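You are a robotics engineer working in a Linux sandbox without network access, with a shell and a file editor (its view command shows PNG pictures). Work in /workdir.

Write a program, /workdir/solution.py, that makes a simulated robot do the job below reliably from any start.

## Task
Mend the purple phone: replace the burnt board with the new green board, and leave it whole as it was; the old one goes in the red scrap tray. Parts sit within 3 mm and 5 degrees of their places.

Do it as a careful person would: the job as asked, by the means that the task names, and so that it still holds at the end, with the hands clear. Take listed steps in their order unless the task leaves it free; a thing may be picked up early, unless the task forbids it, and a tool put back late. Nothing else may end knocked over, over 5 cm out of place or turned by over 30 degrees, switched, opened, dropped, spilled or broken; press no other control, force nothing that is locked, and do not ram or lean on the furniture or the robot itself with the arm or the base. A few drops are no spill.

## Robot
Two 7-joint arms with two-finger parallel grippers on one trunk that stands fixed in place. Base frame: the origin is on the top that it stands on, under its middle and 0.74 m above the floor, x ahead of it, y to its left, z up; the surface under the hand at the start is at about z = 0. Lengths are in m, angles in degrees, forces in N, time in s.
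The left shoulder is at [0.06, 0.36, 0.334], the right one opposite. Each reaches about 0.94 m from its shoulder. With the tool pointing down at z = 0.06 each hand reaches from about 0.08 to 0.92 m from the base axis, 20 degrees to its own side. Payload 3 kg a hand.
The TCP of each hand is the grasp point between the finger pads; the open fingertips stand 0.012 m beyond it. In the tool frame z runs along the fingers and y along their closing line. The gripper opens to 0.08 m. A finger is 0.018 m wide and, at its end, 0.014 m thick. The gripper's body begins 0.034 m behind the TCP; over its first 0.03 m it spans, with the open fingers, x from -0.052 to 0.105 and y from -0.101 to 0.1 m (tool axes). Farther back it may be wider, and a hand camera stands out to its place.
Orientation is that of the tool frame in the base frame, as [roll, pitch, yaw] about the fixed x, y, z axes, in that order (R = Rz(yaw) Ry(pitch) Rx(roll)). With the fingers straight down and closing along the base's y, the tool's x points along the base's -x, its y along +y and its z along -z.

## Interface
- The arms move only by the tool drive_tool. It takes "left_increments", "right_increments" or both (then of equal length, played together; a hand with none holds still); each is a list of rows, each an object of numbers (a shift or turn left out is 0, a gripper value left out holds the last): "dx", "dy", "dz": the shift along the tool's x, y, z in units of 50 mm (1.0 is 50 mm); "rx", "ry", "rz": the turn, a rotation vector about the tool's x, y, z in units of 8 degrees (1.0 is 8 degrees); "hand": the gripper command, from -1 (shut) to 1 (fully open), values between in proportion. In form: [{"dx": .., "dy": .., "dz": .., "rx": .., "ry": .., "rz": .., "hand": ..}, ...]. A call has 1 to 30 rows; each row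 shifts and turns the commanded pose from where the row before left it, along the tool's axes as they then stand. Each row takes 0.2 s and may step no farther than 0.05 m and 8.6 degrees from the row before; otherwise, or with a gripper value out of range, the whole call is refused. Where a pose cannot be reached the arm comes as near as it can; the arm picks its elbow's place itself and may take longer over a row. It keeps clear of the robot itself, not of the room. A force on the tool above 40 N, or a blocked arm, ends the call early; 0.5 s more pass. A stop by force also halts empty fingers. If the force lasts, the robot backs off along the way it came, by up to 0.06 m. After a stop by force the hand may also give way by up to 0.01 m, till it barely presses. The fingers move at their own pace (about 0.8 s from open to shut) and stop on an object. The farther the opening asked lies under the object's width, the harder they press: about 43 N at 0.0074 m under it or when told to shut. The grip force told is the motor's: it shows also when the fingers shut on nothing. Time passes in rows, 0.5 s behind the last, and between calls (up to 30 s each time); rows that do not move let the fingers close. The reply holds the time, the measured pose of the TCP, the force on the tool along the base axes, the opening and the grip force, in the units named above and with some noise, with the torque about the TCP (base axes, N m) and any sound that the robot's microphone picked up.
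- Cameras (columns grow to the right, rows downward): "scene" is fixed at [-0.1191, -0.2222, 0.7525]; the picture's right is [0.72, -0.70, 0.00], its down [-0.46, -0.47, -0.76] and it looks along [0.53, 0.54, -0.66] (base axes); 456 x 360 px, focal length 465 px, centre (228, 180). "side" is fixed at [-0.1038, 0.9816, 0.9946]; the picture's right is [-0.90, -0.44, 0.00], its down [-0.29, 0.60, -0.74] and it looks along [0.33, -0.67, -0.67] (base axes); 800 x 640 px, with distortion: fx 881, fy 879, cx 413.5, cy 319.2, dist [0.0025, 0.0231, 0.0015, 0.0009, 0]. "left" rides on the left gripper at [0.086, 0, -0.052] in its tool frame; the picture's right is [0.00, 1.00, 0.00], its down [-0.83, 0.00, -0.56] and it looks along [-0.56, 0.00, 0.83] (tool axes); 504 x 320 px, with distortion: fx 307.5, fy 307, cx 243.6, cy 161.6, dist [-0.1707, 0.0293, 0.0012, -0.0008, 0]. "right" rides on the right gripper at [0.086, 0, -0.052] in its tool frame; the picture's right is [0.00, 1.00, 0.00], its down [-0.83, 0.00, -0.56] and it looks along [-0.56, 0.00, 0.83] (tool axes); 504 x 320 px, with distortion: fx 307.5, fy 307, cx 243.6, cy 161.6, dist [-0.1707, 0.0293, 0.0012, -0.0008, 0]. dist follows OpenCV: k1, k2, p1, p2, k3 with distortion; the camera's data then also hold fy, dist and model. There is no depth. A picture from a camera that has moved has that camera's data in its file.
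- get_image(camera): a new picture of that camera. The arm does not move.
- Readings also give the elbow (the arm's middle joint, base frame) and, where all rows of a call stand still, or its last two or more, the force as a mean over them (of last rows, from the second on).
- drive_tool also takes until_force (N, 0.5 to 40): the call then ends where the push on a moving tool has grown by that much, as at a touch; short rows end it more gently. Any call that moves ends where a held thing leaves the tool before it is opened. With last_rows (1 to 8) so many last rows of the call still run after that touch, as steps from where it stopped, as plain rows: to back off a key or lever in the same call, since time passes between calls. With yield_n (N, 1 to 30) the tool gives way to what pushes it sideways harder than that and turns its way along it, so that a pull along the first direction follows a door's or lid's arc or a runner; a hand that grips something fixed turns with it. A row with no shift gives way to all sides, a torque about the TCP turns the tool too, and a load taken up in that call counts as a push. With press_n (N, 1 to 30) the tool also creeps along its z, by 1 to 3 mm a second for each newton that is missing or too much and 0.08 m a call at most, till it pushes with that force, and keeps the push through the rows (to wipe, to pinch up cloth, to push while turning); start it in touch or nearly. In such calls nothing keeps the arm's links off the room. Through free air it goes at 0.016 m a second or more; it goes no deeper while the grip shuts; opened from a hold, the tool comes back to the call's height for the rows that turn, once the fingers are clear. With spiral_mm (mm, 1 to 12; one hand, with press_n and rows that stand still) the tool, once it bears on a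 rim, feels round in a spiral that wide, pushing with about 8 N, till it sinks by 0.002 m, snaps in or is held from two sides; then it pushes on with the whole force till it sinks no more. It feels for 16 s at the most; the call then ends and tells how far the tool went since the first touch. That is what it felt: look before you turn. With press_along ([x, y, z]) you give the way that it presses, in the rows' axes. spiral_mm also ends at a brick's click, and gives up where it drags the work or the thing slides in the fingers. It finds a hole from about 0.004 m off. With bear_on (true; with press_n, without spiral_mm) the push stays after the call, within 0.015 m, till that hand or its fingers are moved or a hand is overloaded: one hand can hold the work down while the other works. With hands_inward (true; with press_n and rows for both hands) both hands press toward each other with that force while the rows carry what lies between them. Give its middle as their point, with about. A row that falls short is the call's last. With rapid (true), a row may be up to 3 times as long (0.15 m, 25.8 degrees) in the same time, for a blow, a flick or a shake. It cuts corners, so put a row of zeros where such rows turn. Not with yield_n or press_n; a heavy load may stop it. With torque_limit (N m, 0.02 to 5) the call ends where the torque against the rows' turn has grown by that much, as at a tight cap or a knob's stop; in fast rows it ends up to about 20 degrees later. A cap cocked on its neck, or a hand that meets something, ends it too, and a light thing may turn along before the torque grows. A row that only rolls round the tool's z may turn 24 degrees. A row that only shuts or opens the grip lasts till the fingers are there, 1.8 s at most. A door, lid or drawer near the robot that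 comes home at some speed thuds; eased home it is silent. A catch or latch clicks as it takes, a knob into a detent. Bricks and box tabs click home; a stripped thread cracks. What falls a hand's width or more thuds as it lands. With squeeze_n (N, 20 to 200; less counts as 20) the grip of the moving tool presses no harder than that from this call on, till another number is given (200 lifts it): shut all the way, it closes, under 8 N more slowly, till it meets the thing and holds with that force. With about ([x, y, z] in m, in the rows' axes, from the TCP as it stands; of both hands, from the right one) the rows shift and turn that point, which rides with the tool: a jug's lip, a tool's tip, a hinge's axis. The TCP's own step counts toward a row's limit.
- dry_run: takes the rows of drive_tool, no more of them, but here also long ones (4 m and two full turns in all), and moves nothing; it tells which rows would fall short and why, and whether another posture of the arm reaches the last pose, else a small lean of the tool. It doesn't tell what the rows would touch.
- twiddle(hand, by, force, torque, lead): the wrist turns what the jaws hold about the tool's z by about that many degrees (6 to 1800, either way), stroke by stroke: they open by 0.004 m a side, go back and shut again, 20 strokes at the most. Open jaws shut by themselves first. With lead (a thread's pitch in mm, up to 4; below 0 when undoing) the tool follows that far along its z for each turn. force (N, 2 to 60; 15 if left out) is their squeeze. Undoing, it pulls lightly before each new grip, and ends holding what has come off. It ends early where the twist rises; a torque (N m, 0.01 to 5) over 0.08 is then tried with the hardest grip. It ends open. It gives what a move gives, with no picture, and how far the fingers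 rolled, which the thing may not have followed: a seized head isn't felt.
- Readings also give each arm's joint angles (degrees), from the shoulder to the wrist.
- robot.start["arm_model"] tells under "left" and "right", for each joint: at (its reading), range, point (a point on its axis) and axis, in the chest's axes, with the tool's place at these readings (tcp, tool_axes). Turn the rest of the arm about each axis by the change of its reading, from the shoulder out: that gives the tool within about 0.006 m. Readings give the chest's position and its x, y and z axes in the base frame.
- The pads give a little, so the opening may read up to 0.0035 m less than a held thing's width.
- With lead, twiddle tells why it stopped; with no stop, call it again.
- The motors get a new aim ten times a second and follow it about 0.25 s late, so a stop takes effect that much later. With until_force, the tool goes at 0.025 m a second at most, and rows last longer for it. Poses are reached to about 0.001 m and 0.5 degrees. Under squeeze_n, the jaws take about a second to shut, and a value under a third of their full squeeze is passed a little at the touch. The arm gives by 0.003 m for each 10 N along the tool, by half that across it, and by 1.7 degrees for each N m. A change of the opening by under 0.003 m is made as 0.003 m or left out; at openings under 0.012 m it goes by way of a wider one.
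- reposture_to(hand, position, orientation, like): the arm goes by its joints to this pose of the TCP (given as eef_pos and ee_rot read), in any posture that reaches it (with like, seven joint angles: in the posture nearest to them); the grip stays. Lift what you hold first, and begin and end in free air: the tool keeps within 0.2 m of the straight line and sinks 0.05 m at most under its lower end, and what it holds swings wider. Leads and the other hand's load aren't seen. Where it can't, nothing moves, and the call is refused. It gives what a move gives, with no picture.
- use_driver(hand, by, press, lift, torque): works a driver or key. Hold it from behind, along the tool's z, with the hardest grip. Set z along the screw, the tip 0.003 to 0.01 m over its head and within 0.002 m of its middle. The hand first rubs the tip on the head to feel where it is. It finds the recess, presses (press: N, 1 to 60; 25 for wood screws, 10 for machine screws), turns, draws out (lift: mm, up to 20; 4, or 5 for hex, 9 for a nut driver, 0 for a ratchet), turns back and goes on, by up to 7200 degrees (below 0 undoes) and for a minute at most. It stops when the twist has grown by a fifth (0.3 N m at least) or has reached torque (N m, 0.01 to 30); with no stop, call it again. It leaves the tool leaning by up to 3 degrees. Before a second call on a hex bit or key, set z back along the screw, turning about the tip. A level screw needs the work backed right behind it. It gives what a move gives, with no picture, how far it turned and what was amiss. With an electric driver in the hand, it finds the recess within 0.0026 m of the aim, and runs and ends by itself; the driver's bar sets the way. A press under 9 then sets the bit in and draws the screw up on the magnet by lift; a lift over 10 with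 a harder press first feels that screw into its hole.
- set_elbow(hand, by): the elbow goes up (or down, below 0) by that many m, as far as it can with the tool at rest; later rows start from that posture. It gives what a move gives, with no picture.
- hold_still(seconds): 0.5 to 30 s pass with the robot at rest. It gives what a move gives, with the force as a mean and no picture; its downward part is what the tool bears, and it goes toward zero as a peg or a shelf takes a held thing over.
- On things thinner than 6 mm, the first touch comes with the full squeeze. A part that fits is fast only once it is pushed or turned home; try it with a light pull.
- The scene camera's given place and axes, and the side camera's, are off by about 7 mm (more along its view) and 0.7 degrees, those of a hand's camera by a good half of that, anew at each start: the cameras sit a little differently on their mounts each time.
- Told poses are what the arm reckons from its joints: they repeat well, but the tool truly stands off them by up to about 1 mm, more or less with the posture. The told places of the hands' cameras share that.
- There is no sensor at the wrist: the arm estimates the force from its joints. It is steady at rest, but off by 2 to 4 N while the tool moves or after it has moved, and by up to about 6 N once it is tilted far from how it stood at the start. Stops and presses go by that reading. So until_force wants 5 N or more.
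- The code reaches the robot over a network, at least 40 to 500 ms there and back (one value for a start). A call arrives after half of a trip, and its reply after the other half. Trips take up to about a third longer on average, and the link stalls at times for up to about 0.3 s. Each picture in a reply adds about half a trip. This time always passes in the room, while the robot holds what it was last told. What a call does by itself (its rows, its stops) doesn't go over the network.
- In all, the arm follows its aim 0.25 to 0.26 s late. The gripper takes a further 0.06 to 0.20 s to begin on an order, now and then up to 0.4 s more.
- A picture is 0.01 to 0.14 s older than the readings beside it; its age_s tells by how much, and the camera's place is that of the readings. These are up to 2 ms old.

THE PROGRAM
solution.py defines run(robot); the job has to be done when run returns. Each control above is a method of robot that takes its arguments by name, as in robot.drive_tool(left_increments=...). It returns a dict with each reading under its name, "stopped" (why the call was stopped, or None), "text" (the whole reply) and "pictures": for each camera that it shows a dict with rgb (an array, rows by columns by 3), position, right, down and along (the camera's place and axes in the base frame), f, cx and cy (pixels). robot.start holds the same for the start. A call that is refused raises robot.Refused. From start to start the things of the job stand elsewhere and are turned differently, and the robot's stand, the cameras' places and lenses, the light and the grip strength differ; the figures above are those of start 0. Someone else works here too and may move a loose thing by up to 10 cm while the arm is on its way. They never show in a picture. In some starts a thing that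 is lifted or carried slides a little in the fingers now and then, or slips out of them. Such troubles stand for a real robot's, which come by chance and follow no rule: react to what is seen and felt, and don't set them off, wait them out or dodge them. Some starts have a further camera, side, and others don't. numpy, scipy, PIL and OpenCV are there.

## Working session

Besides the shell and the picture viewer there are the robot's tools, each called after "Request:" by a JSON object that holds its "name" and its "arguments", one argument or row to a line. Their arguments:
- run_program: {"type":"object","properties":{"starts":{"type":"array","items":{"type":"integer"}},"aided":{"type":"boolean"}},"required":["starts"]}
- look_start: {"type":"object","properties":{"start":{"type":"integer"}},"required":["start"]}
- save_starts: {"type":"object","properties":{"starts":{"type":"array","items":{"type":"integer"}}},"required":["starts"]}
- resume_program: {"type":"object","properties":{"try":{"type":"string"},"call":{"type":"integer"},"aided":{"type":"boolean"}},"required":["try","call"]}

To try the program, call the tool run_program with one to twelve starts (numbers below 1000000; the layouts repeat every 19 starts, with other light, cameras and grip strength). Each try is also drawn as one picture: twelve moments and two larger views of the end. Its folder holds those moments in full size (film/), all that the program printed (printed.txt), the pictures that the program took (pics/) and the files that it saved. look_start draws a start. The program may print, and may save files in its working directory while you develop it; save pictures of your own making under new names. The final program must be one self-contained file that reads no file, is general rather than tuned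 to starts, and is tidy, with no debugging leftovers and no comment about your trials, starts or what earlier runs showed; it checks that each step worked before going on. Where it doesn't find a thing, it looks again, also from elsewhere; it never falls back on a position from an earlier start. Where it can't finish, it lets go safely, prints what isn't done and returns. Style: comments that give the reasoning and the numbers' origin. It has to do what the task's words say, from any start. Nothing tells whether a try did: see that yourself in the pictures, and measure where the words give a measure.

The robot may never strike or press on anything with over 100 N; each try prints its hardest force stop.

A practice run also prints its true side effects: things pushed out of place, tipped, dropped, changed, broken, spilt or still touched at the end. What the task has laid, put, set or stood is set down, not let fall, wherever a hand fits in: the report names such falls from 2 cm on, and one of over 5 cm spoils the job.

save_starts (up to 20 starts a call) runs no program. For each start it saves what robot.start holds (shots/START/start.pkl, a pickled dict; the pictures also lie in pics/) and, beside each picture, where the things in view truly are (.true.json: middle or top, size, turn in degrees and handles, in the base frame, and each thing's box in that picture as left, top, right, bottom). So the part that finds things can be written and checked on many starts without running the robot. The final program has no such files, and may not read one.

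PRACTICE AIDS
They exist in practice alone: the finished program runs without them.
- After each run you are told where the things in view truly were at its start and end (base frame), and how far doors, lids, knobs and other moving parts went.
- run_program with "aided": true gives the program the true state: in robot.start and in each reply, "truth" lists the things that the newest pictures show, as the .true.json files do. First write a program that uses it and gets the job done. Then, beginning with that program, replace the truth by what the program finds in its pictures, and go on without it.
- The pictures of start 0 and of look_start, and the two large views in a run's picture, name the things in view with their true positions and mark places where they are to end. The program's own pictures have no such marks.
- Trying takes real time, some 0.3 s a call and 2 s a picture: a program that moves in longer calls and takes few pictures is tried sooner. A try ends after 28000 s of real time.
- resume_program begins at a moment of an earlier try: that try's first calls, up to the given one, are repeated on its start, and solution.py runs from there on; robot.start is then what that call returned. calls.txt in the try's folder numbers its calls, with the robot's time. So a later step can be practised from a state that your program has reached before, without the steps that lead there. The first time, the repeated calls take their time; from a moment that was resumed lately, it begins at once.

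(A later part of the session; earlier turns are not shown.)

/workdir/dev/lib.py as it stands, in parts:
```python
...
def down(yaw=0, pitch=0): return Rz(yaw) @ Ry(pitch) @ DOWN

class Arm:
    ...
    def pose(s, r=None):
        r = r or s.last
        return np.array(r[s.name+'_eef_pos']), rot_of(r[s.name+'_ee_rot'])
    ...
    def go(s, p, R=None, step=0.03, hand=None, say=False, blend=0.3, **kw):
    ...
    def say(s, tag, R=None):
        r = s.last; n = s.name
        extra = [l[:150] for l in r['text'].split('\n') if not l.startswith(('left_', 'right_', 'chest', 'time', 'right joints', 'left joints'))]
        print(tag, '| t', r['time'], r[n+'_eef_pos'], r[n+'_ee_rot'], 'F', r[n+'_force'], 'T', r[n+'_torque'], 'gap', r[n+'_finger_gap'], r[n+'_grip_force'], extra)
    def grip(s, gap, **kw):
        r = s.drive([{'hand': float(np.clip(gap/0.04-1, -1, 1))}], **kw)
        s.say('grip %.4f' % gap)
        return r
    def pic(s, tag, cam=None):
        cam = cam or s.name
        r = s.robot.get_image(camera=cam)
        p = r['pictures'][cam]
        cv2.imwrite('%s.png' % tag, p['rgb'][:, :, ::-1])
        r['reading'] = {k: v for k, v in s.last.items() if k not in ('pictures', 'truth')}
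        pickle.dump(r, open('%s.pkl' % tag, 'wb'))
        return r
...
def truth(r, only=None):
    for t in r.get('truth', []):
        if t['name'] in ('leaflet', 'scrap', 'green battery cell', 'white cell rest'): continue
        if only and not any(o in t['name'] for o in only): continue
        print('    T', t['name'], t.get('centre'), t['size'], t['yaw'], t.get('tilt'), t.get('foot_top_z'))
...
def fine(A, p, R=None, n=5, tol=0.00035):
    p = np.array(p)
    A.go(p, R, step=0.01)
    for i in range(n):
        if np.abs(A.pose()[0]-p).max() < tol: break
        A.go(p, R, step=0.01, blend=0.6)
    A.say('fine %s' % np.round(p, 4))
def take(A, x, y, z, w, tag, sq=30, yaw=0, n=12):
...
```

Request:
{"name": "run_program", "arguments": {
  "starts": [0],
  "aided": true
}}

```text
start 0: the program ran to its end; ended at 222 s after 186 calls; force stops 0; side effects: ph board is still touched; picture: runs/007_start0/film.png
truly, at the start (base frame, m): new green board middle [0.239, 0.234, 0.016], turned -79.0 degrees; purple back cover middle [0.325, 0.1, 0.035], turned -90.0 degrees; scrap top [0.38, 0.255, 0.004], turned -90.0 degrees; leaflet middle [0.582, 0.171, 0.133], turned -93.0 degrees; red scrap tray middle [0.38, 0.255, 0.01], turned -90.0 degrees; clamped phone middle [0.329, 0.1, 0.019], turned -90.0 degrees; port board rest middle [0.237, 0.234, 0.007], turned -79.0 degrees
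truly, at the end (base frame, m): new green board middle [0.281, 0.099, 0.039], turned -90.0 degrees; silver battery pack middle [0.39, -0.11, 0.003], turned -90.0 degrees; black aerial cover middle [0.26, -0.021, 0.004], turned -90.0 degrees; purple back cover middle [0.36, -0.02, 0.005], turned -90.0 degrees; burnt board middle [0.382, 0.255, 0.007], turned -90.0 degrees; scrap top [0.38, 0.255, 0.004], turned -90.0 degrees; clamped phone middle [0.329, 0.099, 0.019], turned -90.0 degrees; port board rest middle [0.237, 0.234, 0.007], turned -79.0 degrees; red scrap tray middle [0.38, 0.255, 0.01], turned -90.0 degrees; leaflet middle [0.582, 0.171, 0.133], turned -93.0 degrees; green battery cell middle [0.286, -0.305, 0.013], turned -90.0 degrees; green battery cell middle [0.248, -0.305, 0.013], turned -90.0 degrees; white cell rest middle [0.305, -0.305, 0.003], turned -90.0 degrees; green battery cell middle [0.324, -0.305, 0.013], turned -90.0 degrees; green battery cell middle [0.362, -0.305, 0.013], turned -90.0 degrees
755, 0.2559, 0.0169] [-179.9, 0.1, -180.0] F [0.2, -0.7, 2.1] T [0.07, 0.03, 0.09] gap 0.0451 26.7 ["stopped in row 7 (right hand): the force on the tool changed by as much as was asked; the commanded pose now lies on the row's line, as far along as t"]
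grip 0.0580 | t 185.5 [0.3746, 0.2549, 0.017] [-179.9, 0.1, -180.0] F [0.9, 0.1, 1.5] T [0.0, 0.15, 0.03] gap 0.0582 0.0 []
    T new green board [0.239, 0.234, 0.016] [0.046, 0.032, 0.006] -79.0 0 [0.013, 0.019]
    T white speaker bar [0.318, -0.11, 0.002] [0.048, 0.009, 0.005] -90.0 0 [0.0, 0.005]
    T silver battery pack [0.39, -0.11, 0.003] [0.044, 0.061, 0.006] -90.0 0 [0.0, 0.006]
    T black aerial cover [0.26, -0.021, 0.004] [0.053, 0.022, 0.007] -90.0 0 [0.0, 0.007]
    T purple back cover [0.36, -0.02, 0.005] [0.058, 0.126, 0.01] -90.0 0 [0.0, 0.01]
    T burnt board [0.382, 0.255, 0.007] [0.046, 0.032, 0.006] -90.0 0 [0.004, 0.01]
    T clamped phone [0.329, 0.099, 0.019] [0.12, 0.178, 0.038] -90.0 0 [0.0, 0.038]
    T red scrap tray [0.38, 0.255, 0.01] [0.11, 0.085, 0.02] -90.0 0 [0.0, 0.02]
    T port board rest [0.237, 0.234, 0.007] [0.064, 0.052, 0.013] -79.0 0 [0.0, 0.013]
fine [0.2321 0.2327 0.026 ] | t 209.0 [0.2324, 0.2329, 0.0265] [-180.0, 0.0, -169.0] F [0.9, -0.7, 0.5] T [0.07, 0.08, -0.02] gap 0.06 0.1 []
grip 0.0200 | t 211.1 [0.2324, 0.2328, 0.0264] [-180.0, 0.1, -169.0] F [0.9, -0.7, 0.5] T [0.05, 0.09, -0.03] gap 0.045 25.8 []
lift | t 212.5 [0.2324, 0.2329, 0.0264] [-180.0, 0.1, -169.0] F [0.7, -0.8, 0.7] T [0.09, 0.07, -0.04] gap 0.045 25.7 []
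lift | t 213.6 [0.2322, 0.2326, 0.0277] [-180.0, 0.0, -169.0] F [0.7, -0.5, 0.0] T [0.02, 0.12, -0.04] gap 0.045 25.9 []
fine [0.274 0.1   0.05 ] | t 220.2 [0.274, 0.0999, 0.0497] [-179.9, -0.1, 179.9] F [-0.7, 0.3, 1.3] T [-0.12, 0.0, 0.12] gap 0.045 25.6 []
    T new green board [0.281, 0.099, 0.039] [0.046, 0.032, 0.006] -90.0 0 [0.036, 0.042]
    T silver battery pack [0.39, -0.11, 0.003] [0.044, 0.061, 0.006] -90.0 0 [0.0, 0.006]
    T black aerial cover [0.26, -0.021, 0.004] [0.053, 0.022, 0.007] -90.0 0 [0.0, 0.007]
    T purple back cover [0.36, -0.02, 0.005] [0.058, 0.126, 0.01] -90.0 0 [0.0, 0.01]
    T burnt board [0.382, 0.255, 0.007] [0.046, 0.032, 0.006] -90.0 0 [0.004, 0.01]
    T clamped phone [0.329, 0.099, 0.019] [0.12, 0.178, 0.038] -90.0 0 [0.0, 0.038]
    T port board rest [0.237, 0.234, 0.007] [0.064, 0.052, 0.013] -79.0 0 [0.0, 0.013]
    T red scrap tray [0.38, 0.255, 0.01] [0.11, 0.085, 0.02] -90.0 0 [0.0, 0.02]
```

```bash
cd /workdir; d=runs/007_start0; cut -c1-200 $d/printed.txt | grep -v "T red\|T port\|T new"; tail -2 $d/calls.txt
cat >> dev/lib.py <<'EOF'
def pressdown(A, x, y, z0, fmax=25, yaw=0, dz=0.0007, n=20):
    fine(A, [x, y, z0], down(yaw))
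    for i in range(n):
        r = A.go(A.p - [0, 0, dz], blend=0); A.say('press')
        if r['right_force'][2] > fmax or 'heard' in r['text']: break
    return r
EOF
cat > dev/e7.py <<'EOF'
def run(robot):
    A = Arm(robot, 'right')
    for dx, dy in [(0, 0.005), (0, 0.004), (0, 0.003), (0, 0.002), (0, 0.001), (0, 0)]:
        print('OFFSET', dx, dy)
        r = pressdown(A, 0.274+dx, 0.099+dy, 0.047, fmax=20)
        truth(A.pic('t_%d_%d' % (dx*1000, dy*1000)), ['new green', 'clamped'])
        if 'heard' in r['text']: break
        A.go([0.274+dx, 0.099+dy, 0.05])
    A.grip(0.06)
    A.go([0.274, 0.099, 0.08])
    truth(A.pic('end'), ['new green', 'clamped'])
EOF
cat dev/lib.py dev/e7.py > solution.py
```

```text
    T purple back cover [0.325, 0.1, 0.035] [0.058, 0.126, 0.01] -90.0 0 [0.03, 0.04]
    T clamped phone [0.329, 0.1, 0.019] [0.12, 0.178, 0.038] -90.0 0 [0.0, 0.038]
fine [0.325 0.1   0.043] | t 23.5 [0.325, 0.1003, 0.0433] [179.9, 0.1, 179.8] F [0.8, -0.4, -0.3] T [0.06, -0.05, -0.09] gap 0.072 0.0 []
grip 0.0200 | t 25.6 [0.3251, 0.1005, 0.0434] [179.9, 0.1, 179.8] F [0.9, -0.2, 0.0] T [0.02, -0.05, -0.07] gap 0.0574 27.1 []
lift | t 27.2 [0.3251, 0.1005, 0.0434] [179.9, 0.1, 179.8] F [0.9, -0.1, 0.0] T [0.03, -0.03, -0.06] gap 0.0574 28.0 []
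lift | t 28.2 [0.3251, 0.1005, 0.0434] [179.9, 0.1, 179.8] F [1.2, 0.4, -2.8] T [0.04, -0.04, -0.06] gap 0.0574 26.9 []
lift | t 29.2 [0.3251, 0.1005, 0.0434] [179.9, 0.1, 179.8] F [1.4, 0.7, -6.0] T [0.04, -0.04, -0.07] gap 0.0574 27.4 []
lift | t 30.2 [0.3251, 0.1005, 0.0434] [179.9, 0.1, 179.8] F [1.7, 0.9, -9.2] T [0.06, -0.04, -0.09] gap 0.0574 27.7 []
lift | t 31.2 [0.3251, 0.1005, 0.0434] [179.9, 0.1, 179.8] F [1.9, 1.3, -12.5] T [0.08, -0.06, -0.05] gap 0.0574 27.0 []
lift | t 32.7 [0.3255, 0.0999, 0.049] [180.0, 0.0, 179.8] F [1.6, 0.2, 0.9] T [-0.08, 0.2, -0.01] gap 0.0573 22.5 ['heard: pop']
go [ 0.36  -0.02   0.005] | t 40.2 [0.3605, -0.0201, 0.0179] [180.0, 0.0, 179.8] F [0.4, 0.0, 0.7] T [-0.06, 0.06, 0.07] gap 0.0573 22.7 ["stopped in row 6 (right hand): the force on the tool changed 
grip 0.0700 | t 41.4 [0.3605, -0.0202, 0.0178] [180.0, 0.0, 179.8] F [0.4, -0.1, 0.7] T [-0.04, 0.07, 0.06] gap 0.0702 0.2 []
    T silver battery pack [0.319, 0.1, 0.035] [0.044, 0.061, 0.006] -90.0 0 [0.032, 0.038]
    T black aerial cover [0.276, 0.1, 0.035] [0.053, 0.022, 0.007] -90.0 0 [0.031, 0.038]
    T purple back cover [0.36, -0.02, 0.005] [0.058, 0.126, 0.01] -90.0 0 [0.0, 0.01]
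    T burnt board [0.281, 0.1, 0.034] [0.046, 0.032, 0.006] -90.0 0 [0.031, 0.037]
    T clamped phone [0.329, 0.1, 0.019] [0.12, 0.178, 0.038] -90.0 0 [0.0, 0.038]
fine [0.276 0.1   0.044] | t 62.3 [0.2759, 0.1003, 0.044] [180.0, 0.3, -179.8] F [0.7, 0.0, -0.1] T [0.02, 0.09, 0.01] gap 0.067 0.0 []
grip 0.0200 | t 64.4 [0.2759, 0.1005, 0.044] [179.9, 0.3, -179.8] F [0.7, 0.4, -0.1] T [0.05, 0.09, 0.0] gap 0.0525 27.1 []
lift | t 65.9 [0.2759, 0.1005, 0.044] [179.9, 0.3, -179.8] F [-0.5, 3.2, -0.1] T [0.05, 0.1, -0.01] gap 0.0525 27.4 []
lift | t 66.9 [0.2759, 0.1005, 0.0441] [180.0, 0.3, -179.8] F [1.4, 2.0, -2.9] T [0.07, 0.09, 0.02] gap 0.0525 27.1 []
lift | t 67.9 [0.2761, 0.1006, 0.0474] [179.9, 0.3, -179.8] F [0.1, -0.1, -1.1] T [-0.18, 0.03, -0.1] gap 0.0525 27.2 ['heard: pop']
go [ 0.26  -0.02   0.005] | t 75.9 [0.2601, -0.0202, 0.0127] [180.0, 0.0, -179.9] F [1.5, -0.3, 0.2] T [-0.03, 0.14, 0.09] gap 0.0525 27.3 ["stopped in row 8 (right hand): the force on the tool change
grip 0.0650 | t 77.1 [0.2601, -0.0202, 0.0127] [180.0, 0.0, -179.9] F [1.5, -0.3, 0.0] T [-0.03, 0.14, 0.08] gap 0.0654 0.0 []
    T white speaker bar [0.282, 0.1, 0.035] [0.048, 0.009, 0.005] -90.0 0 [0.032, 0.037]
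    T silver battery pack [0.319, 0.1, 0.035] [0.044, 0.061, 0.006] -90.0 0 [0.032, 0.038]
    T black aerial cover [0.26, -0.021, 0.004] [0.053, 0.022, 0.007] -90.0 0 [0.0, 0.007]
    T purple back cover [0.36, -0.02, 0.005] [0.058, 0.126, 0.01] -90.0 0 [0.0, 0.01]
    T burnt board [0.281, 0.1, 0.034] [0.046, 0.032, 0.006] -90.0 0 [0.031, 0.037]
    T clamped phone [0.329, 0.1, 0.019] [0.12, 0.178, 0.038] -90.0 0 [0.0, 0.038]
fine [0.319 0.1   0.045] | t 95.4 [0.3191, 0.1002, 0.0451] [179.9, 0.0, -179.8] F [0.2, 0.0, 0.0] T [-0.13, -0.16, 0.06] gap 0.0579 0.0 []
grip 0.0200 | t 97.5 [0.3191, 0.1005, 0.0451] [179.9, 0.0, 179.7] F [-1.6, 2.0, 0.0] T [-0.04, -0.11, 0.02] gap 0.0429 28.4 []
lift | t 99.0 [0.3191, 0.1005, 0.0451] [179.9, 0.0, 179.7] F [-1.3, 2.8, 0.0] T [-0.01, -0.11, 0.06] gap 0.0429 28.9 []
lift | t 100.0 [0.3191, 0.1005, 0.0451] [179.9, 0.0, 179.7] F [-0.5, 4.0, -2.3] T [0.02, -0.1, 0.03] gap 0.0429 28.6 []
lift | t 101.1 [0.3191, 0.1005, 0.0451] [179.9, 0.0, 179.7] F [0.0, 5.0, -5.0] T [0.02, -0.1, 0.06] gap 0.0429 29.3 []
lift | t 102.1 [0.3197, 0.0993, 0.0489] [180.0, 0.0, 179.7] F [-0.1, 0.3, -1.3] T [-0.16, -0.02, -0.1] gap 0.0429 28.5 ['heard: pop']
go [ 0.39  -0.11   0.005] | t 110.8 [0.3899, -0.1102, 0.0128] [179.9, 0.0, 179.7] F [-1.3, 0.2, 1.7] T [-0.05, -0.1, 0.05] gap 0.0429 28.9 ["stopped in row 9 (right hand): the force on the tool change
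grip 0.0560 | t 112.0 [0.3899, -0.1102, 0.0127] [179.9, 0.0, 179.7] F [-1.1, 0.3, 1.2] T [-0.05, -0.06, 0.07] gap 0.0558 0.1 []
    T white speaker bar [0.282, 0.1, 0.035] [0.048, 0.009, 0.005] -90.0 0 [0.032, 0.037]
    T silver battery pack [0.39, -0.11, 0.003] [0.044, 0.061, 0.006] -90.0 0 [0.0, 0.006]
    T black aerial cover [0.26, -0.021, 0.004] [0.053, 0.022, 0.007] -90.0 0 [0.0, 0.007]
    T purple back cover [0.36, -0.02, 0.005] [0.058, 0.126, 0.01] -90.0 0 [0.0, 0.01]
    T burnt board [0.281, 0.1, 0.034] [0.046, 0.032, 0.006] -90.0 0 [0.031, 0.037]
    T clamped phone [0.329, 0.1, 0.019] [0.12, 0.178, 0.038] -90.0 0 [0.0, 0.038]
fine [0.284  0.1    0.0455] | t 134.6 [0.2837, 0.1005, 0.0457] [-179.5, -0.2, -179.9] F [-0.2, -0.1, 0.5] T [0.07, 0.01, -0.01] gap 0.0622 0.1 []
grip 0.0200 | t 136.9 [0.2838, 0.1004, 0.0455] [-179.5, -0.1, -179.9] F [-0.2, -0.1, 0.5] T [0.09, 0.03, -0.01] gap 0.049 18.1 []
lift | t 138.4 [0.2839, 0.1002, 0.0462] [-179.6, -0.1, -179.9] F [-0.3, 0.1, -0.3] T [0.04, -0.07, -0.04] gap 0.0477 12.2 ['heard: pop']
go [ 0.32  -0.11   0.005] | t 146.9 [0.3201, -0.1098, 0.0135] [-179.8, -0.2, -179.9] F [-0.2, -0.6, 1.3] T [-0.01, -0.08, 0.08] gap 0.0475 16.6 ["stopped in row 7 (right hand): the force on the tool c
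grip 0.0600 | t 148.3 [0.3201, -0.1098, 0.0134] [-179.8, -0.2, -179.9] F [-0.2, -0.5, 1.0] T [-0.01, -0.09, 0.1] gap 0.0595 0.1 []
    T white speaker bar [0.318, -0.11, 0.002] [0.048, 0.009, 0.005] -90.0 0 [0.0, 0.005]
    T silver battery pack [0.39, -0.11, 0.003] [0.044, 0.061, 0.006] -90.0 0 [0.0, 0.006]
    T black aerial cover [0.26, -0.021, 0.004] [0.053, 0.022, 0.007] -90.0 0 [0.0, 0.007]
    T purple back cover [0.36, -0.02, 0.005] [0.058, 0.126, 0.01] -90.0 0 [0.0, 0.01]
    T burnt board [0.281, 0.1, 0.034] [0.046, 0.032, 0.006] -90.0 0 [0.031, 0.037]
    T clamped phone [0.329, 0.1, 0.019] [0.12, 0.178, 0.038] -90.0 0 [0.0, 0.038]
fine [0.274 0.1   0.044] | t 167.8 [0.2743, 0.1002, 0.0443] [-179.9, 0.0, 180.0] F [-0.1, 0.1, -0.1] T [-0.07, -0.03, 0.07] gap 0.0595 0.1 []
grip 0.0200 | t 169.8 [0.2743, 0.1003, 0.0442] [-179.9, 0.1, 180.0] F [1.8, 2.5, -0.2] T [-0.12, -0.04, 0.09] gap 0.0451 27.5 []
lift | t 171.3 [0.2743, 0.1003, 0.0442] [-179.9, 0.1, 180.0] F [2.4, 3.8, -0.2] T [-0.09, -0.06, 0.1] gap 0.0451 26.9 []
lift | t 172.4 [0.2743, 0.1003, 0.0442] [-179.9, 0.1, 180.0] F [2.6, 4.3, -2.7] T [-0.06, -0.08, 0.09] gap 0.0451 27.3 []
lift | t 173.4 [0.2741, 0.0998, 0.0442] [-179.9, 0.1, -179.9] F [2.7, 4.2, -4.5] T [-0.1, 0.02, 0.08] gap 0.0451 27.0 []
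lift | t 174.4 [0.2738, 0.0993, 0.0446] [-179.9, 0.0, -179.8] F [1.8, 3.4, -6.3] T [-0.06, 0.01, 0.07] gap 0.0451 27.5 []
lift | t 175.4 [0.2738, 0.0993, 0.0445] [-179.8, 0.1, -179.8] F [1.6, 3.6, -6.5] T [-0.05, -0.03, 0.09] gap 0.0451 27.6 []
lift | t 176.5 [0.2742, 0.1002, 0.0501] [-179.9, 0.0, -180.0] F [0.4, -0.7, -0.6] T [-0.03, 0.06, -0.09] gap 0.0451 27.1 ['heard: pop']
go [0.375 0.255 0.005] | t 184.3 [0.3755, 0.2559, 0.0169] [-179.9, 0.1, -180.0] F [0.2, -0.7, 2.1] T [0.07, 0.03, 0.09] gap 0.0451 26.7 ["stopped in row 7 (right hand): the force on the tool changed b
grip 0.0580 | t 185.5 [0.3746, 0.2549, 0.017] [-179.9, 0.1, -180.0] F [0.9, 0.1, 1.5] T [0.0, 0.15, 0.03] gap 0.0582 0.0 []
    T white speaker bar [0.318, -0.11, 0.002] [0.048, 0.009, 0.005] -90.0 0 [0.0, 0.005]
    T silver battery pack [0.39, -0.11, 0.003] [0.044, 0.061, 0.006] -90.0 0 [0.0, 0.006]
    T black aerial cover [0.26, -0.021, 0.004] [0.053, 0.022, 0.007] -90.0 0 [0.0, 0.007]
    T purple back cover [0.36, -0.02, 0.005] [0.058, 0.126, 0.01] -90.0 0 [0.0, 0.01]
    T burnt board [0.382, 0.255, 0.007] [0.046, 0.032, 0.006] -90.0 0 [0.004, 0.01]
    T clamped phone [0.329, 0.099, 0.019] [0.12, 0.178, 0.038] -90.0 0 [0.0, 0.038]
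fine [0.2321 0.2327 0.026 ] | t 209.0 [0.2324, 0.2329, 0.0265] [-180.0, 0.0, -169.0] F [0.9, -0.7, 0.5] T [0.07, 0.08, -0.02] gap 0.06 0.1 []
grip 0.0200 | t 211.1 [0.2324, 0.2328, 0.0264] [-180.0, 0.1, -169.0] F [0.9, -0.7, 0.5] T [0.05, 0.09, -0.03] gap 0.045 25.8 []
lift | t 212.5 [0.2324, 0.2329, 0.0264] [-180.0, 0.1, -169.0] F [0.7, -0.8, 0.7] T [0.09, 0.07, -0.04] gap 0.045 25.7 []
lift | t 213.6 [0.2322, 0.2326, 0.0277] [-180.0, 0.0, -169.0] F [0.7, -0.5, 0.0] T [0.02, 0.12, -0.04] gap 0.045 25.9 []
fine [0.274 0.1   0.05 ] | t 220.2 [0.274, 0.0999, 0.0497] [-179.9, -0.1, 179.9] F [-0.7, 0.3, 1.3] T [-0.12, 0.0, 0.12] gap 0.045 25.6 []
    T silver battery pack [0.39, -0.11, 0.003] [0.044, 0.061, 0.006] -90.0 0 [0.0, 0.006]
    T black aerial cover [0.26, -0.021, 0.004] [0.053, 0.022, 0.007] -90.0 0 [0.0, 0.007]
    T purple back cover [0.36, -0.02, 0.005] [0.058, 0.126, 0.01] -90.0 0 [0.0, 0.01]
    T burnt board [0.382, 0.255, 0.007] [0.046, 0.032, 0.006] -90.0 0 [0.004, 0.01]
    T clamped phone [0.329, 0.099, 0.019] [0.12, 0.178, 0.038] -90.0 0 [0.0, 0.038]
185 220.5 s get_image
186 221.7 s drive_tool
```

Request:
{"name": "resume_program", "arguments": {
  "try": "007_start0",
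  "call": 186,
  "aided": true
}}

```text
start 0: the program ran to its end; ended at 305 s after 83 calls; force stops 0; side effects: none; picture: runs/008_start0/film.png
truly, at the start (base frame, m): new green board middle [0.239, 0.234, 0.016], turned -79.0 degrees; purple back cover middle [0.325, 0.1, 0.035], turned -90.0 degrees; scrap top [0.38, 0.255, 0.004], turned -90.0 degrees; leaflet middle [0.582, 0.171, 0.133], turned -93.0 degrees; red scrap tray middle [0.38, 0.255, 0.01], turned -90.0 degrees; clamped phone middle [0.329, 0.1, 0.019], turned -90.0 degrees; port board rest middle [0.237, 0.234, 0.007], turned -79.0 degrees
truly, at the end (base frame, m): new green board middle [0.281, 0.1, 0.034], turned -90.0 degrees; white speaker bar middle [0.318, -0.11, 0.002], turned -90.0 degrees; silver battery pack middle [0.39, -0.11, 0.003], turned -90.0 degrees; black aerial cover middle [0.26, -0.021, 0.004], turned -90.0 degrees; purple back cover middle [0.36, -0.02, 0.005], turned -90.0 degrees; burnt board middle [0.382, 0.255, 0.007], turned -90.0 degrees; scrap top [0.38, 0.255, 0.004], turned -90.0 degrees; clamped phone middle [0.329, 0.1, 0.019], turned -90.0 degrees; port board rest middle [0.237, 0.234, 0.007], turned -79.0 degrees; red scrap tray middle [0.38, 0.255, 0.01], turned -90.0 degrees; leaflet middle [0.582, 0.171, 0.133], turned -93.0 degrees; green battery cell middle [0.286, -0.305, 0.013], turned -90.0 degrees; green battery cell middle [0.248, -0.305, 0.013], turned -90.0 degrees; green battery cell middle [0.324, -0.305, 0.013], turned -90.0 degrees; white cell rest middle [0.305, -0.305, 0.003], turned -90.0 degrees; green battery cell middle [0.362, -0.305, 0.013], turned -90.0 degrees
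, 0.178, 0.038] -90.0 0 [0.0, 0.038]
OFFSET 0 0.002
fine [0.274 0.101 0.047] | t 285.6 [0.2738, 0.101, 0.0467] [-179.9, 0.0, -179.6] F [-0.8, -2.2, -0.8] T [0.01, 0.28, 0.02] gap 0.045 25.6 []
press | t 286.6 [0.2739, 0.1009, 0.0464] [-179.9, 0.0, -179.6] F [-1.1, -2.4, -0.7] T [0.01, 0.31, 0.0] gap 0.045 25.2 []
press | t 287.6 [0.2739, 0.1009, 0.0458] [-179.9, 0.0, -179.6] F [-1.3, -2.6, -0.2] T [0.03, 0.32, 0.03] gap 0.045 25.1 []
press | t 288.7 [0.2739, 0.1009, 0.0457] [-179.9, 0.1, -179.6] F [-1.7, -3.5, 2.5] T [0.05, 0.3, 0.03] gap 0.045 25.4 []
press | t 289.7 [0.2739, 0.101, 0.0457] [-179.9, 0.1, -179.6] F [-2.4, -4.7, 5.4] T [0.05, 0.28, 0.0] gap 0.045 25.1 []
press | t 290.7 [0.2739, 0.101, 0.0457] [-179.9, 0.1, -179.6] F [-2.3, -4.5, 5.2] T [0.06, 0.29, 0.02] gap 0.045 25.1 []
press | t 291.7 [0.2739, 0.101, 0.0457] [-179.9, 0.1, -179.6] F [-2.8, -5.5, 7.7] T [0.02, 0.28, 0.01] gap 0.045 25.4 []
press | t 292.7 [0.2738, 0.101, 0.0456] [180.0, 0.2, -179.6] F [-1.6, -4.7, 9.4] T [0.01, 0.28, 0.03] gap 0.045 25.8 []
press | t 293.8 [0.2738, 0.101, 0.0456] [180.0, 0.1, -179.6] F [-1.7, -4.7, 9.4] T [0.03, 0.3, 0.03] gap 0.045 25.2 []
press | t 294.8 [0.2739, 0.1012, 0.0456] [180.0, 0.1, -179.6] F [-3.6, -7.3, 12.7] T [0.02, 0.29, 0.0] gap 0.045 25.5 []
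press | t 295.8 [0.2739, 0.1011, 0.0456] [-180.0, 0.2, -179.7] F [-2.5, -6.6, 14.5] T [-0.01, 0.28, 0.01] gap 0.045 25.0 []
press | t 296.8 [0.2739, 0.1011, 0.0456] [-180.0, 0.2, -179.7] F [-2.6, -6.7, 14.4] T [0.02, 0.26, 0.01] gap 0.045 24.8 []
press | t 297.8 [0.2739, 0.1012, 0.0455] [179.9, 0.2, -179.7] F [-2.8, -7.5, 16.8] T [-0.02, 0.26, 0.02] gap 0.045 25.7 []
press | t 298.9 [0.2739, 0.1012, 0.0455] [179.9, 0.2, -179.7] F [-3.3, -8.3, 19.5] T [-0.03, 0.31, 0.0] gap 0.045 25.3 []
press | t 299.9 [0.2739, 0.1012, 0.0455] [179.9, 0.2, -179.7] F [-3.3, -8.4, 19.4] T [-0.03, 0.3, 0.04] gap 0.045 25.7 []
press | t 300.9 [0.2735, 0.1005, 0.0446] [-180.0, 0.1, -179.7] F [-4.6, -11.2, 21.2] T [-0.11, 0.33, -0.02] gap 0.045 25.5 ['heard: snap']
    T new green board [0.281, 0.1, 0.034] [0.046, 0.032, 0.006] -90.0 0 [0.031, 0.037]
    T clamped phone [0.329, 0.1, 0.019] [0.12, 0.178, 0.038] -90.0 0 [0.0, 0.038]
grip 0.0600 | t 303.0 [0.2735, 0.1003, 0.0444] [-180.0, 0.1, -179.7] F [1.0, -0.1, -0.4] T [-0.04, 0.2, 0.04] gap 0.0598 0.1 []
    T new green board [0.281, 0.1, 0.034] [0.046, 0.032, 0.006] -90.0 0 [0.031, 0.037]
    T clamped phone [0.329, 0.1, 0.019] [0.12, 0.178, 0.038] -90.0 0 [0.0, 0.038]
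```

```bash
cd /workdir; d=runs/008_start0; cut -c1-200 $d/printed.txt | head -80
```

```text
OFFSET 0 0.005
fine [0.274 0.104 0.047] | t 222.7 [0.2743, 0.1038, 0.0467] [179.8, 0.2, -179.5] F [0.4, -1.0, 1.0] T [0.09, 0.08, 0.08] gap 0.045 25.9 []
press | t 223.7 [0.2744, 0.104, 0.047] [179.7, 0.2, -179.6] F [0.5, -1.0, 0.9] T [0.08, 0.1, 0.08] gap 0.045 25.8 []
press | t 224.8 [0.2743, 0.104, 0.0456] [179.7, 0.2, -179.6] F [0.5, -0.5, 1.0] T [-0.02, 0.02, 0.13] gap 0.045 25.2 []
press | t 225.9 [0.2743, 0.104, 0.0457] [179.7, 0.2, -179.6] F [0.6, -0.5, 1.0] T [-0.01, 0.06, 0.14] gap 0.045 25.5 []
press | t 227.0 [0.2743, 0.1041, 0.0445] [179.7, 0.2, -179.6] F [0.3, -0.7, 0.9] T [-0.07, 0.06, 0.09] gap 0.045 25.6 []
press | t 228.0 [0.2743, 0.1041, 0.0444] [179.8, 0.2, -179.6] F [0.1, -1.3, 3.6] T [-0.17, 0.09, 0.11] gap 0.045 25.4 []
press | t 229.0 [0.2743, 0.1041, 0.0444] [179.8, 0.2, -179.6] F [0.1, -0.8, 3.4] T [-0.13, 0.04, 0.11] gap 0.045 25.5 []
press | t 230.0 [0.2743, 0.1042, 0.0444] [179.9, 0.2, -179.6] F [-1.1, -2.4, 7.2] T [-0.24, 0.01, 0.07] gap 0.045 25.6 []
press | t 231.0 [0.2743, 0.1044, 0.0444] [179.9, 0.2, -179.6] F [-0.6, -1.8, 8.2] T [-0.24, -0.03, 0.08] gap 0.045 25.6 []
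press | t 232.1 [0.2744, 0.1046, 0.0444] [179.9, 0.2, -179.6] F [-1.4, -4.1, 11.4] T [-0.31, 0.0, 0.08] gap 0.045 25.6 []
press | t 233.1 [0.2745, 0.1047, 0.0445] [179.9, 0.2, -179.6] F [-0.5, -1.2, 8.6] T [-0.2, 0.07, 0.08] gap 0.045 25.6 []
press | t 234.0 [0.2746, 0.105, 0.0445] [179.9, 0.2, -179.6] F [-0.2, -3.2, 13.3] T [-0.29, -0.07, 0.09] gap 0.045 25.4 []
press | t 235.1 [0.2746, 0.1052, 0.0445] [179.8, 0.3, -179.6] F [1.0, -1.9, 11.6] T [-0.24, 0.09, 0.1] gap 0.045 25.1 []
press | t 236.1 [0.2746, 0.1057, 0.0444] [179.9, 0.3, -179.6] F [1.4, -0.6, 10.4] T [-0.14, -0.1, 0.04] gap 0.045 25.9 []
press | t 237.1 [0.2747, 0.106, 0.0444] [179.8, 0.3, -179.6] F [-2.3, -2.0, 16.3] T [-0.22, 0.02, -0.02] gap 0.045 25.6 []
press | t 238.1 [0.2748, 0.1062, 0.0444] [179.8, 0.3, -179.6] F [-1.8, -4.3, 20.8] T [-0.49, -0.04, -0.12] gap 0.045 25.1 []
    T new green board [0.282, 0.106, 0.034] [0.046, 0.032, 0.006] -90.0 0 [0.031, 0.037]
    T clamped phone [0.329, 0.099, 0.019] [0.12, 0.178, 0.038] -90.0 0 [0.0, 0.038]
OFFSET 0 0.004
fine [0.274 0.103 0.047] | t 243.7 [0.274, 0.103, 0.0468] [179.8, 0.2, 179.9] F [0.2, 0.4, -0.1] T [-0.04, 0.11, -0.09] gap 0.045 25.7 []
press | t 244.7 [0.274, 0.103, 0.0468] [179.8, 0.2, 179.9] F [0.3, 0.5, -0.2] T [-0.04, 0.13, -0.08] gap 0.045 25.6 []
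press | t 245.8 [0.2739, 0.1031, 0.0457] [179.7, 0.2, 179.9] F [-0.2, 0.5, 0.3] T [-0.04, 0.02, -0.03] gap 0.045 26.0 []
press | t 246.8 [0.2739, 0.103, 0.0457] [179.8, 0.2, 179.9] F [-0.2, 0.5, 0.3] T [-0.08, 0.02, -0.03] gap 0.045 26.0 []
press | t 247.8 [0.2741, 0.1029, 0.0448] [179.7, 0.2, 179.9] F [-0.5, 0.6, 0.4] T [-0.01, -0.01, -0.03] gap 0.045 25.8 []
press | t 248.8 [0.2742, 0.103, 0.0445] [179.8, 0.2, 179.9] F [-0.7, -0.1, 3.1] T [-0.03, -0.03, -0.03] gap 0.045 25.9 []
press | t 249.8 [0.2742, 0.103, 0.0445] [179.8, 0.2, 179.9] F [-0.3, 0.9, 2.9] T [-0.04, 0.02, -0.03] gap 0.045 25.9 []
press | t 250.8 [0.2742, 0.1031, 0.0445] [179.8, 0.2, 179.9] F [-0.8, 0.6, 5.4] T [-0.1, -0.03, -0.05] gap 0.045 25.4 []
press | t 251.8 [0.2742, 0.1032, 0.0445] [179.8, 0.2, 179.9] F [0.7, 1.4, 7.0] T [-0.11, 0.08, -0.04] gap 0.045 25.2 []
press | t 252.8 [0.2742, 0.1032, 0.0445] [179.8, 0.2, 179.9] F [0.8, 1.7, 6.1] T [-0.06, -0.03, -0.01] gap 0.045 25.3 []
press | t 253.8 [0.2742, 0.1038, 0.0445] [179.8, 0.2, 179.9] F [-1.4, -0.9, 9.9] T [-0.23, 0.08, -0.03] gap 0.045 25.6 []
press | t 254.9 [0.2743, 0.1041, 0.0445] [179.9, 0.3, 179.9] F [-0.3, -2.9, 14.0] T [0.09, 0.09, 0.1] gap 0.045 25.6 []
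press | t 255.9 [0.2742, 0.1043, 0.0445] [179.9, 0.2, 179.9] F [-1.1, -3.8, 16.6] T [0.26, 0.14, -0.01] gap 0.045 25.6 []
press | t 256.9 [0.2743, 0.1042, 0.0445] [179.9, 0.2, 179.9] F [-2.6, -4.2, 17.1] T [0.16, 0.1, -0.01] gap 0.045 25.8 []
press | t 258.0 [0.2745, 0.1043, 0.0445] [179.8, 0.3, 179.9] F [-2.4, 0.0, 15.9] T [-0.33, -0.06, -0.02] gap 0.045 25.9 []
press | t 259.0 [0.2747, 0.1045, 0.0444] [179.9, 0.3, 179.9] F [-4.5, -7.7, 28.1] T [0.23, 0.09, 0.06] gap 0.045 25.9 []
    T new green board [0.282, 0.104, 0.034] [0.046, 0.032, 0.006] -90.0 0 [0.031, 0.037]
    T clamped phone [0.329, 0.099, 0.019] [0.12, 0.178, 0.038] -90.0 0 [0.0, 0.038]
OFFSET 0 0.003
fine [0.274 0.102 0.047] | t 266.7 [0.2736, 0.1006, 0.0466] [-179.7, 0.0, -179.7] F [-1.0, -5.1, 0.1] T [-0.08, 0.21, -0.07] gap 0.045 26.0 []
press | t 267.8 [0.2735, 0.1009, 0.0459] [-179.6, 0.0, -179.8] F [-1.5, -8.8, 2.3] T [-0.08, 0.17, -0.09] gap 0.045 25.4 []
press | t 268.8 [0.2735, 0.1009, 0.0459] [-179.6, 0.0, -179.8] F [-1.6, -8.8, 2.3] T [-0.07, 0.17, -0.11] gap 0.045 25.6 []
press | t 269.8 [0.2735, 0.1008, 0.0458] [-179.7, 0.0, -179.7] F [-1.6, -6.1, 3.2] T [-0.03, 0.16, -0.06] gap 0.045 25.9 []
press | t 270.8 [0.2734, 0.1009, 0.0457] [-179.8, 0.1, -179.8] F [-0.6, -8.3, 5.7] T [-0.01, 0.1, -0.07] gap 0.045 25.6 []
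press | t 271.8 [0.2735, 0.1008, 0.0457] [-179.8, 0.1, -179.7] F [-2.1, -7.8, 7.9] T [0.0, 0.1, -0.08] gap 0.045 25.2 []
press | t 272.8 [0.2736, 0.1008, 0.0457] [-179.8, 0.1, -179.8] F [-2.1, -7.9, 8.0] T [0.01, 0.11, -0.09] gap 0.045 25.2 []
press | t 273.9 [0.2736, 0.1009, 0.0456] [-179.8, 0.1, -179.7] F [-2.8, -8.8, 10.6] T [0.0, 0.11, -0.11] gap 0.045 25.2 []
press | t 274.9 [0.2737, 0.1009, 0.0456] [-179.9, 0.1, -179.8] F [-3.3, -9.7, 13.2] T [-0.03, 0.11, -0.1] gap 0.045 25.4 []
press | t 275.9 [0.2737, 0.1009, 0.0456] [-179.9, 0.1, -179.8] F [-3.4, -9.9, 13.2] T [-0.01, 0.11, -0.1] gap 0.045 25.4 []
press | t 276.9 [0.2737, 0.101, 0.0455] [-179.9, 0.1, -179.8] F [-3.8, -10.8, 15.7] T [-0.02, 0.13, -0.1] gap 0.045 26.0 []
press | t 277.9 [0.2737, 0.1011, 0.0455] [-179.9, 0.1, -179.8] F [-4.3, -11.8, 18.4] T [-0.06, 0.13, -0.12] gap 0.045 26.2 []
press | t 278.9 [0.2737, 0.1011, 0.0455] [-179.9, 0.1, -179.8] F [-4.3, -11.8, 18.2] T [-0.03, 0.14, -0.11] gap 0.045 25.4 []
press | t 280.0 [0.2738, 0.1011, 0.0454] [-179.8, 0.1, -179.8] F [-4.8, -12.8, 20.7] T [-0.08, 0.13, -0.12] gap 0.045 25.6 []
    T new green board [0.281, 0.101, 0.035] [0.046, 0.032, 0.006] -90.0 0 [0.032, 0.038]
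    T clamped phone [0.328, 0.1, 0.019] [0.12, 0.178, 0.038] -90.0 0 [0.0, 0.038]
OFFSET 0 0.002
fine [0.274 0.101 0.047] | t 285.6 [0.2738, 0.101, 0.0467] [-179.9, 0.0, -179.6] F [-0.8, -2.2, -0.8] T [0.01, 0.28, 0.02] gap 0.045 25.6 []
press | t 286.6 [0.2739, 0.1009, 0.0464] [-179.9, 0.0, -179.6] F [-1.1, -2.4, -0.7] T [0.01, 0.31, 0.0] gap 0.045 25.2 []
press | t 287.6 [0.2739, 0.1009, 0.0458] [-179.9, 0.0, -179.6] F [-1.3, -2.6, -0.2] T [0.03, 0.32, 0.03] gap 0.045 25.1 []
press | t 288.7 [0.2739, 0.1009, 0.0457] [-179.9, 0.1, -179.6] F [-1.7, -3.5, 2.5] T [0.05, 0.3, 0.03] gap 0.045 25.4 []
press | t 289.7 [0.2739, 0.101, 0.0457] [-179.9, 0.1, -179.6] F [-2.4, -4.7, 5.4] T [0.05, 0.28, 0.0] gap 0.045 25.1 []
press | t 290.7 [0.2739, 0.101, 0.0457] [-179.9, 0.1, -179.6] F [-2.3, -4.5, 5.2] T [0.06, 0.29, 0.02] gap 0.045 25.1 []
press | t 291.7 [0.2739, 0.101, 0.0457] [-179.9, 0.1, -179.6] F [-2.8, -5.5, 7.7] T [0.02, 0.28, 0.01] gap 0.045 25.4 []
press | t 292.7 [0.2738, 0.101, 0.0456] [180.0, 0.2, -179.6] F [-1.6, -4.7, 9.4] T [0.01, 0.28, 0.03] gap 0.045 25.8 []
press | t 293.8 [0.2738, 0.101, 0.0456] [180.0, 0.1, -179.6] F [-1.7, -4.7, 9.4] T [0.03, 0.3, 0.03] gap 0.045 25.2 []
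press | t 294.8 [0.2739, 0.1012, 0.0456] [180.0, 0.1, -179.6] F [-3.6, -7.3, 12.7] T [0.02, 0.29, 0.0] gap 0.045 25.5 []
press | t 295.8 [0.2739, 0.1011, 0.0456] [-180.0, 0.2, -179.7] F [-2.5, -6.6, 14.5] T [-0.01, 0.28, 0.01] gap 0.045 25.0 []
press | t 296.8 [0.2739, 0.1011, 0.0456] [-180.0, 0.2, -179.7] F [-2.6, -6.7, 14.4] T [0.02, 0.26, 0.01] gap 0.045 24.8 []
press | t 297.8 [0.2739, 0.1012, 0.0455] [179.9, 0.2, -179.7] F [-2.8, -7.5, 16.8] T [-0.02, 0.26, 0.02] gap 0.045 25.7 []
press | t 298.9 [0.2739, 0.1012, 0.0455] [179.9, 0.2, -179.7] F [-3.3, -8.3, 19.5] T [-0.03, 0.31, 0.0] gap 0.045 25.3 []
press | t 299.9 [0.2739, 0.1012, 0.0455] [179.9, 0.2, -179.7] F [-3.3, -8.4, 19.4] T [-0.03, 0.3, 0.04] gap 0.045 25.7 []
press | t 300.9 [0.2735, 0.1005, 0.0446] [-180.0, 0.1, -179.7] F [-4.6, -11.2, 21.2] T [-0.11, 0.33, -0.02] gap 0.045 25.5 ['heard: snap']
    T new green board [0.281, 0.1, 0.034] [0.046, 0.032, 0.006] -90.0 0 [0.031, 0.037]
    T clamped phone [0.329, 0.1, 0.019] [0.12, 0.178, 0.038] -90.0 0 [0.0, 0.038]
grip 0.0600 | t 303.0 [0.2735, 0.1003, 0.0444] [-180.0, 0.1, -179.7] F [1.0, -0.1, -0.4] T [-0.04, 0.2, 0.04] gap 0.0598 0.1 []
    T new green board [0.281, 0.1, 0.034] [0.046, 0.032, 0.006] -90.0 0 [0.031, 0.037]
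    T clamped phone [0.329, 0.1, 0.019] [0.12, 0.178, 0.038] -90.0 0 [0.0, 0.038]
```

```bash
cd /workdir; tail -1 runs/008_start0/calls.txt; cat >> dev/lib.py <<'EOF'
def probe(A, x, y, zhome, offs, name):
    for dx, dy, da in offs:
        fine(A, [x+dx/1000, y+dy/1000, zhome+0.013], down(da), n=3)
        A.go([x+dx/1000, y+dy/1000, zhome-0.004], until_force=5, step=0.001)
        r = A.pic('p_%s_%d_%d_%d' % (name[:3], dx*10, dy*10, da))
        A.say('PROBE %s %s %s %s  z above home %.1f' % (name, dx, dy, da, (A.pose()[0][2]-zhome)*1000))
        truth(r, [name, 'clamped'])
        A.go([x+dx/1000, y+dy/1000, zhome+0.013], step=0.005)
def finish(A, x, y, zhome, w, name):
    fine(A, [x, y, zhome+0.012], down())
    A.pic(name[:3]+'_over')
    A.go([x, y, zhome-0.004], until_force=5, step=0.001, say=True)
    for i in range(25):
        r = A.go(A.p - [0, 0, 0.0007], blend=0); A.say('press')
        if r['right_force'][2] > 36 or 'heard' in r['text']: break
    A.grip(w+0.012)
    A.go([x, y, 0.07])
    truth(A.pic(name[:3]+'_done'), [name, 'clamped'])
EOF
cat > dev/e8.py <<'EOF'
def run(robot):
    A = Arm(robot, 'right')
    offs = [(0,1.5,0),(0,2.5,0),(1.5,0,0),(2.5,0,0),(-1.5,0,0),(-2.5,0,0),(0,0,3)]
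    take(A, 0.318, -0.11, 0.0131, 0.048, 'spk', n=0)
    A.go([0.282, 0.1, 0.07])
    probe(A, 0.282, 0.1, 0.0453, offs, 'speaker')
    finish(A, 0.282, 0.1, 0.0453, 0.048, 'speaker')
    take(A, 0.39, -0.11, 0.0131, 0.044, 'bat', n=0)
    A.go([0.319, 0.1, 0.07])
    probe(A, 0.319, 0.1, 0.0453, offs, 'silver')
    finish(A, 0.319, 0.1, 0.0453, 0.044, 'silver')
    take(A, 0.26, -0.0205, 0.0135, 0.053, 'aer', n=0)
    A.go([0.276, 0.1, 0.07])
    probe(A, 0.276, 0.1, 0.0445, offs, 'aerial')
    finish(A, 0.276, 0.1, 0.0445, 0.053, 'aerial')
    take(A, 0.36, -0.02, 0.0135, 0.058, 'cov', n=0)
    A.go([0.325, 0.1, 0.07])
    probe(A, 0.325, 0.1, 0.0435, offs[:-1]+[(0,0,1),(0,0,2)], 'purple')
    finish(A, 0.325, 0.1, 0.0435, 0.058, 'purple')
EOF
cat dev/lib.py dev/e8.py > solution.py
```

```text
269 304.6 s get_image
```

Request:
{"name": "resume_program", "arguments": {
  "try": "008_start0",
  "call": 269,
  "aided": true
}}

```text
start 0: the program ran to its end; ended at 706 s after 315 calls; force stops 2, the hardest at 40 N; side effects: none; picture: runs/009_start0/film.png
truly, at the start (base frame, m): new green board middle [0.239, 0.234, 0.016], turned -79.0 degrees; purple back cover middle [0.325, 0.1, 0.035], turned -90.0 degrees; scrap top [0.38, 0.255, 0.004], turned -90.0 degrees; leaflet middle [0.582, 0.171, 0.133], turned -93.0 degrees; red scrap tray middle [0.38, 0.255, 0.01], turned -90.0 degrees; clamped phone middle [0.329, 0.1, 0.019], turned -90.0 degrees; port board rest middle [0.237, 0.234, 0.007], turned -79.0 degrees
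truly, at the end (base frame, m): new green board middle [0.281, 0.1, 0.034], turned -89.0 degrees; silver battery pack middle [0.319, 0.1, 0.035], turned -90.0 degrees; black aerial cover middle [0.276, 0.1, 0.035], turned -90.0 degrees; purple back cover middle [0.284, -0.036, 0.005], turned -88.0 degrees; burnt board middle [0.382, 0.255, 0.007], turned -90.0 degrees; scrap top [0.38, 0.255, 0.004], turned -90.0 degrees; clamped phone middle [0.329, 0.1, 0.019], turned -90.0 degrees; port board rest middle [0.237, 0.234, 0.007], turned -79.0 degrees; red scrap tray middle [0.38, 0.255, 0.01], turned -90.0 degrees; leaflet middle [0.582, 0.171, 0.133], turned -93.0 degrees
T [-0.07, 0.23, -0.01] gap 0.0202 0.1 ['stops so far: 1, the hardest at 40 N']
press | t 691.3 [0.3252, 0.1004, 0.0509] [180.0, 0.0, -179.9] F [-4.5, -9.9, 25.7] T [-0.07, 0.26, -0.01] gap 0.0202 0.0 ['stops so far: 1, the hardest at 40 N']
press | t 692.3 [0.3252, 0.1004, 0.0509] [180.0, 0.0, -179.9] F [-4.7, -10.2, 25.9] T [-0.1, 0.25, 0.0] gap 0.0202 0.1 ['stops so far: 1, the hardest at 40 N']
press | t 693.3 [0.3252, 0.1004, 0.0509] [180.0, 0.0, -179.9] F [-5.2, -11.1, 28.4] T [-0.11, 0.25, -0.01] gap 0.0202 0.0 ['stops so far: 1, the hardest at 40 N']
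press | t 694.4 [0.3252, 0.1004, 0.0509] [180.0, 0.0, -179.9] F [-5.8, -12.1, 31.1] T [-0.13, 0.25, -0.01] gap 0.0202 0.0 ['stops so far: 1, the hardest at 40 N']
press | t 695.4 [0.3252, 0.1004, 0.0509] [180.0, 0.0, -179.9] F [-5.8, -12.0, 31.0] T [-0.13, 0.27, -0.02] gap 0.0202 0.0 ['stops so far: 1, the hardest at 40 N']
press | t 696.4 [0.3252, 0.1004, 0.0509] [180.0, 0.0, -179.9] F [-6.3, -13.0, 33.3] T [-0.12, 0.29, 0.01] gap 0.0202 0.1 ['stops so far: 1, the hardest at 40 N']
press | t 697.6 [0.3252, 0.1005, 0.0509] [-179.9, 0.0, -179.9] F [-0.1, -0.4, 2.0] T [0.03, 0.05, -0.03] gap 0.0202 0.1 ['stops so far: 2, the hardest at 40 N', 'stopped in row 1 (right hand): the force on the tool passed its limit at 40 N (the readings are from after the stop); the commanded pose is now the me']
press | t 698.6 [0.3252, 0.1005, 0.051] [180.0, 0.0, -179.9] F [-0.8, -1.1, 3.4] T [0.01, 0.09, -0.03] gap 0.0202 0.1 ['stops so far: 2, the hardest at 40 N']
press | t 699.6 [0.3252, 0.1005, 0.051] [180.0, 0.0, -179.9] F [-0.7, -1.1, 3.2] T [0.01, 0.08, -0.02] gap 0.0202 0.0 ['stops so far: 2, the hardest at 40 N']
press | t 700.7 [0.3252, 0.1005, 0.051] [180.0, 0.0, -179.9] F [-1.3, -2.1, 5.7] T [0.01, 0.1, -0.03] gap 0.0202 0.1 ['stops so far: 2, the hardest at 40 N']
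press | t 701.7 [0.3253, 0.1005, 0.0509] [180.0, 0.0, -179.9] F [-1.8, -3.2, 8.4] T [0.01, 0.1, -0.01] gap 0.0202 0.0 ['stops so far: 2, the hardest at 40 N']
press | t 702.7 [0.3253, 0.1006, 0.0509] [180.0, 0.0, -179.9] F [-2.3, -4.0, 10.6] T [-0.04, 0.12, -0.03] gap 0.0202 0.0 ['stops so far: 2, the hardest at 40 N']
grip 0.0700 | t 704.8 [0.3252, 0.1003, 0.0509] [180.0, 0.0, -179.9] F [-0.5, -0.4, 0.1] T [0.07, 0.01, -0.05] gap 0.0699 0.2 ['stops so far: 2, the hardest at 40 N']
    T purple back cover [0.284, -0.036, 0.005] [0.058, 0.126, 0.01] -88.0 0 [0.0, 0.01]
    T clamped phone [0.329, 0.1, 0.019] [0.12, 0.178, 0.038] -90.0 0 [0.0, 0.038]
```

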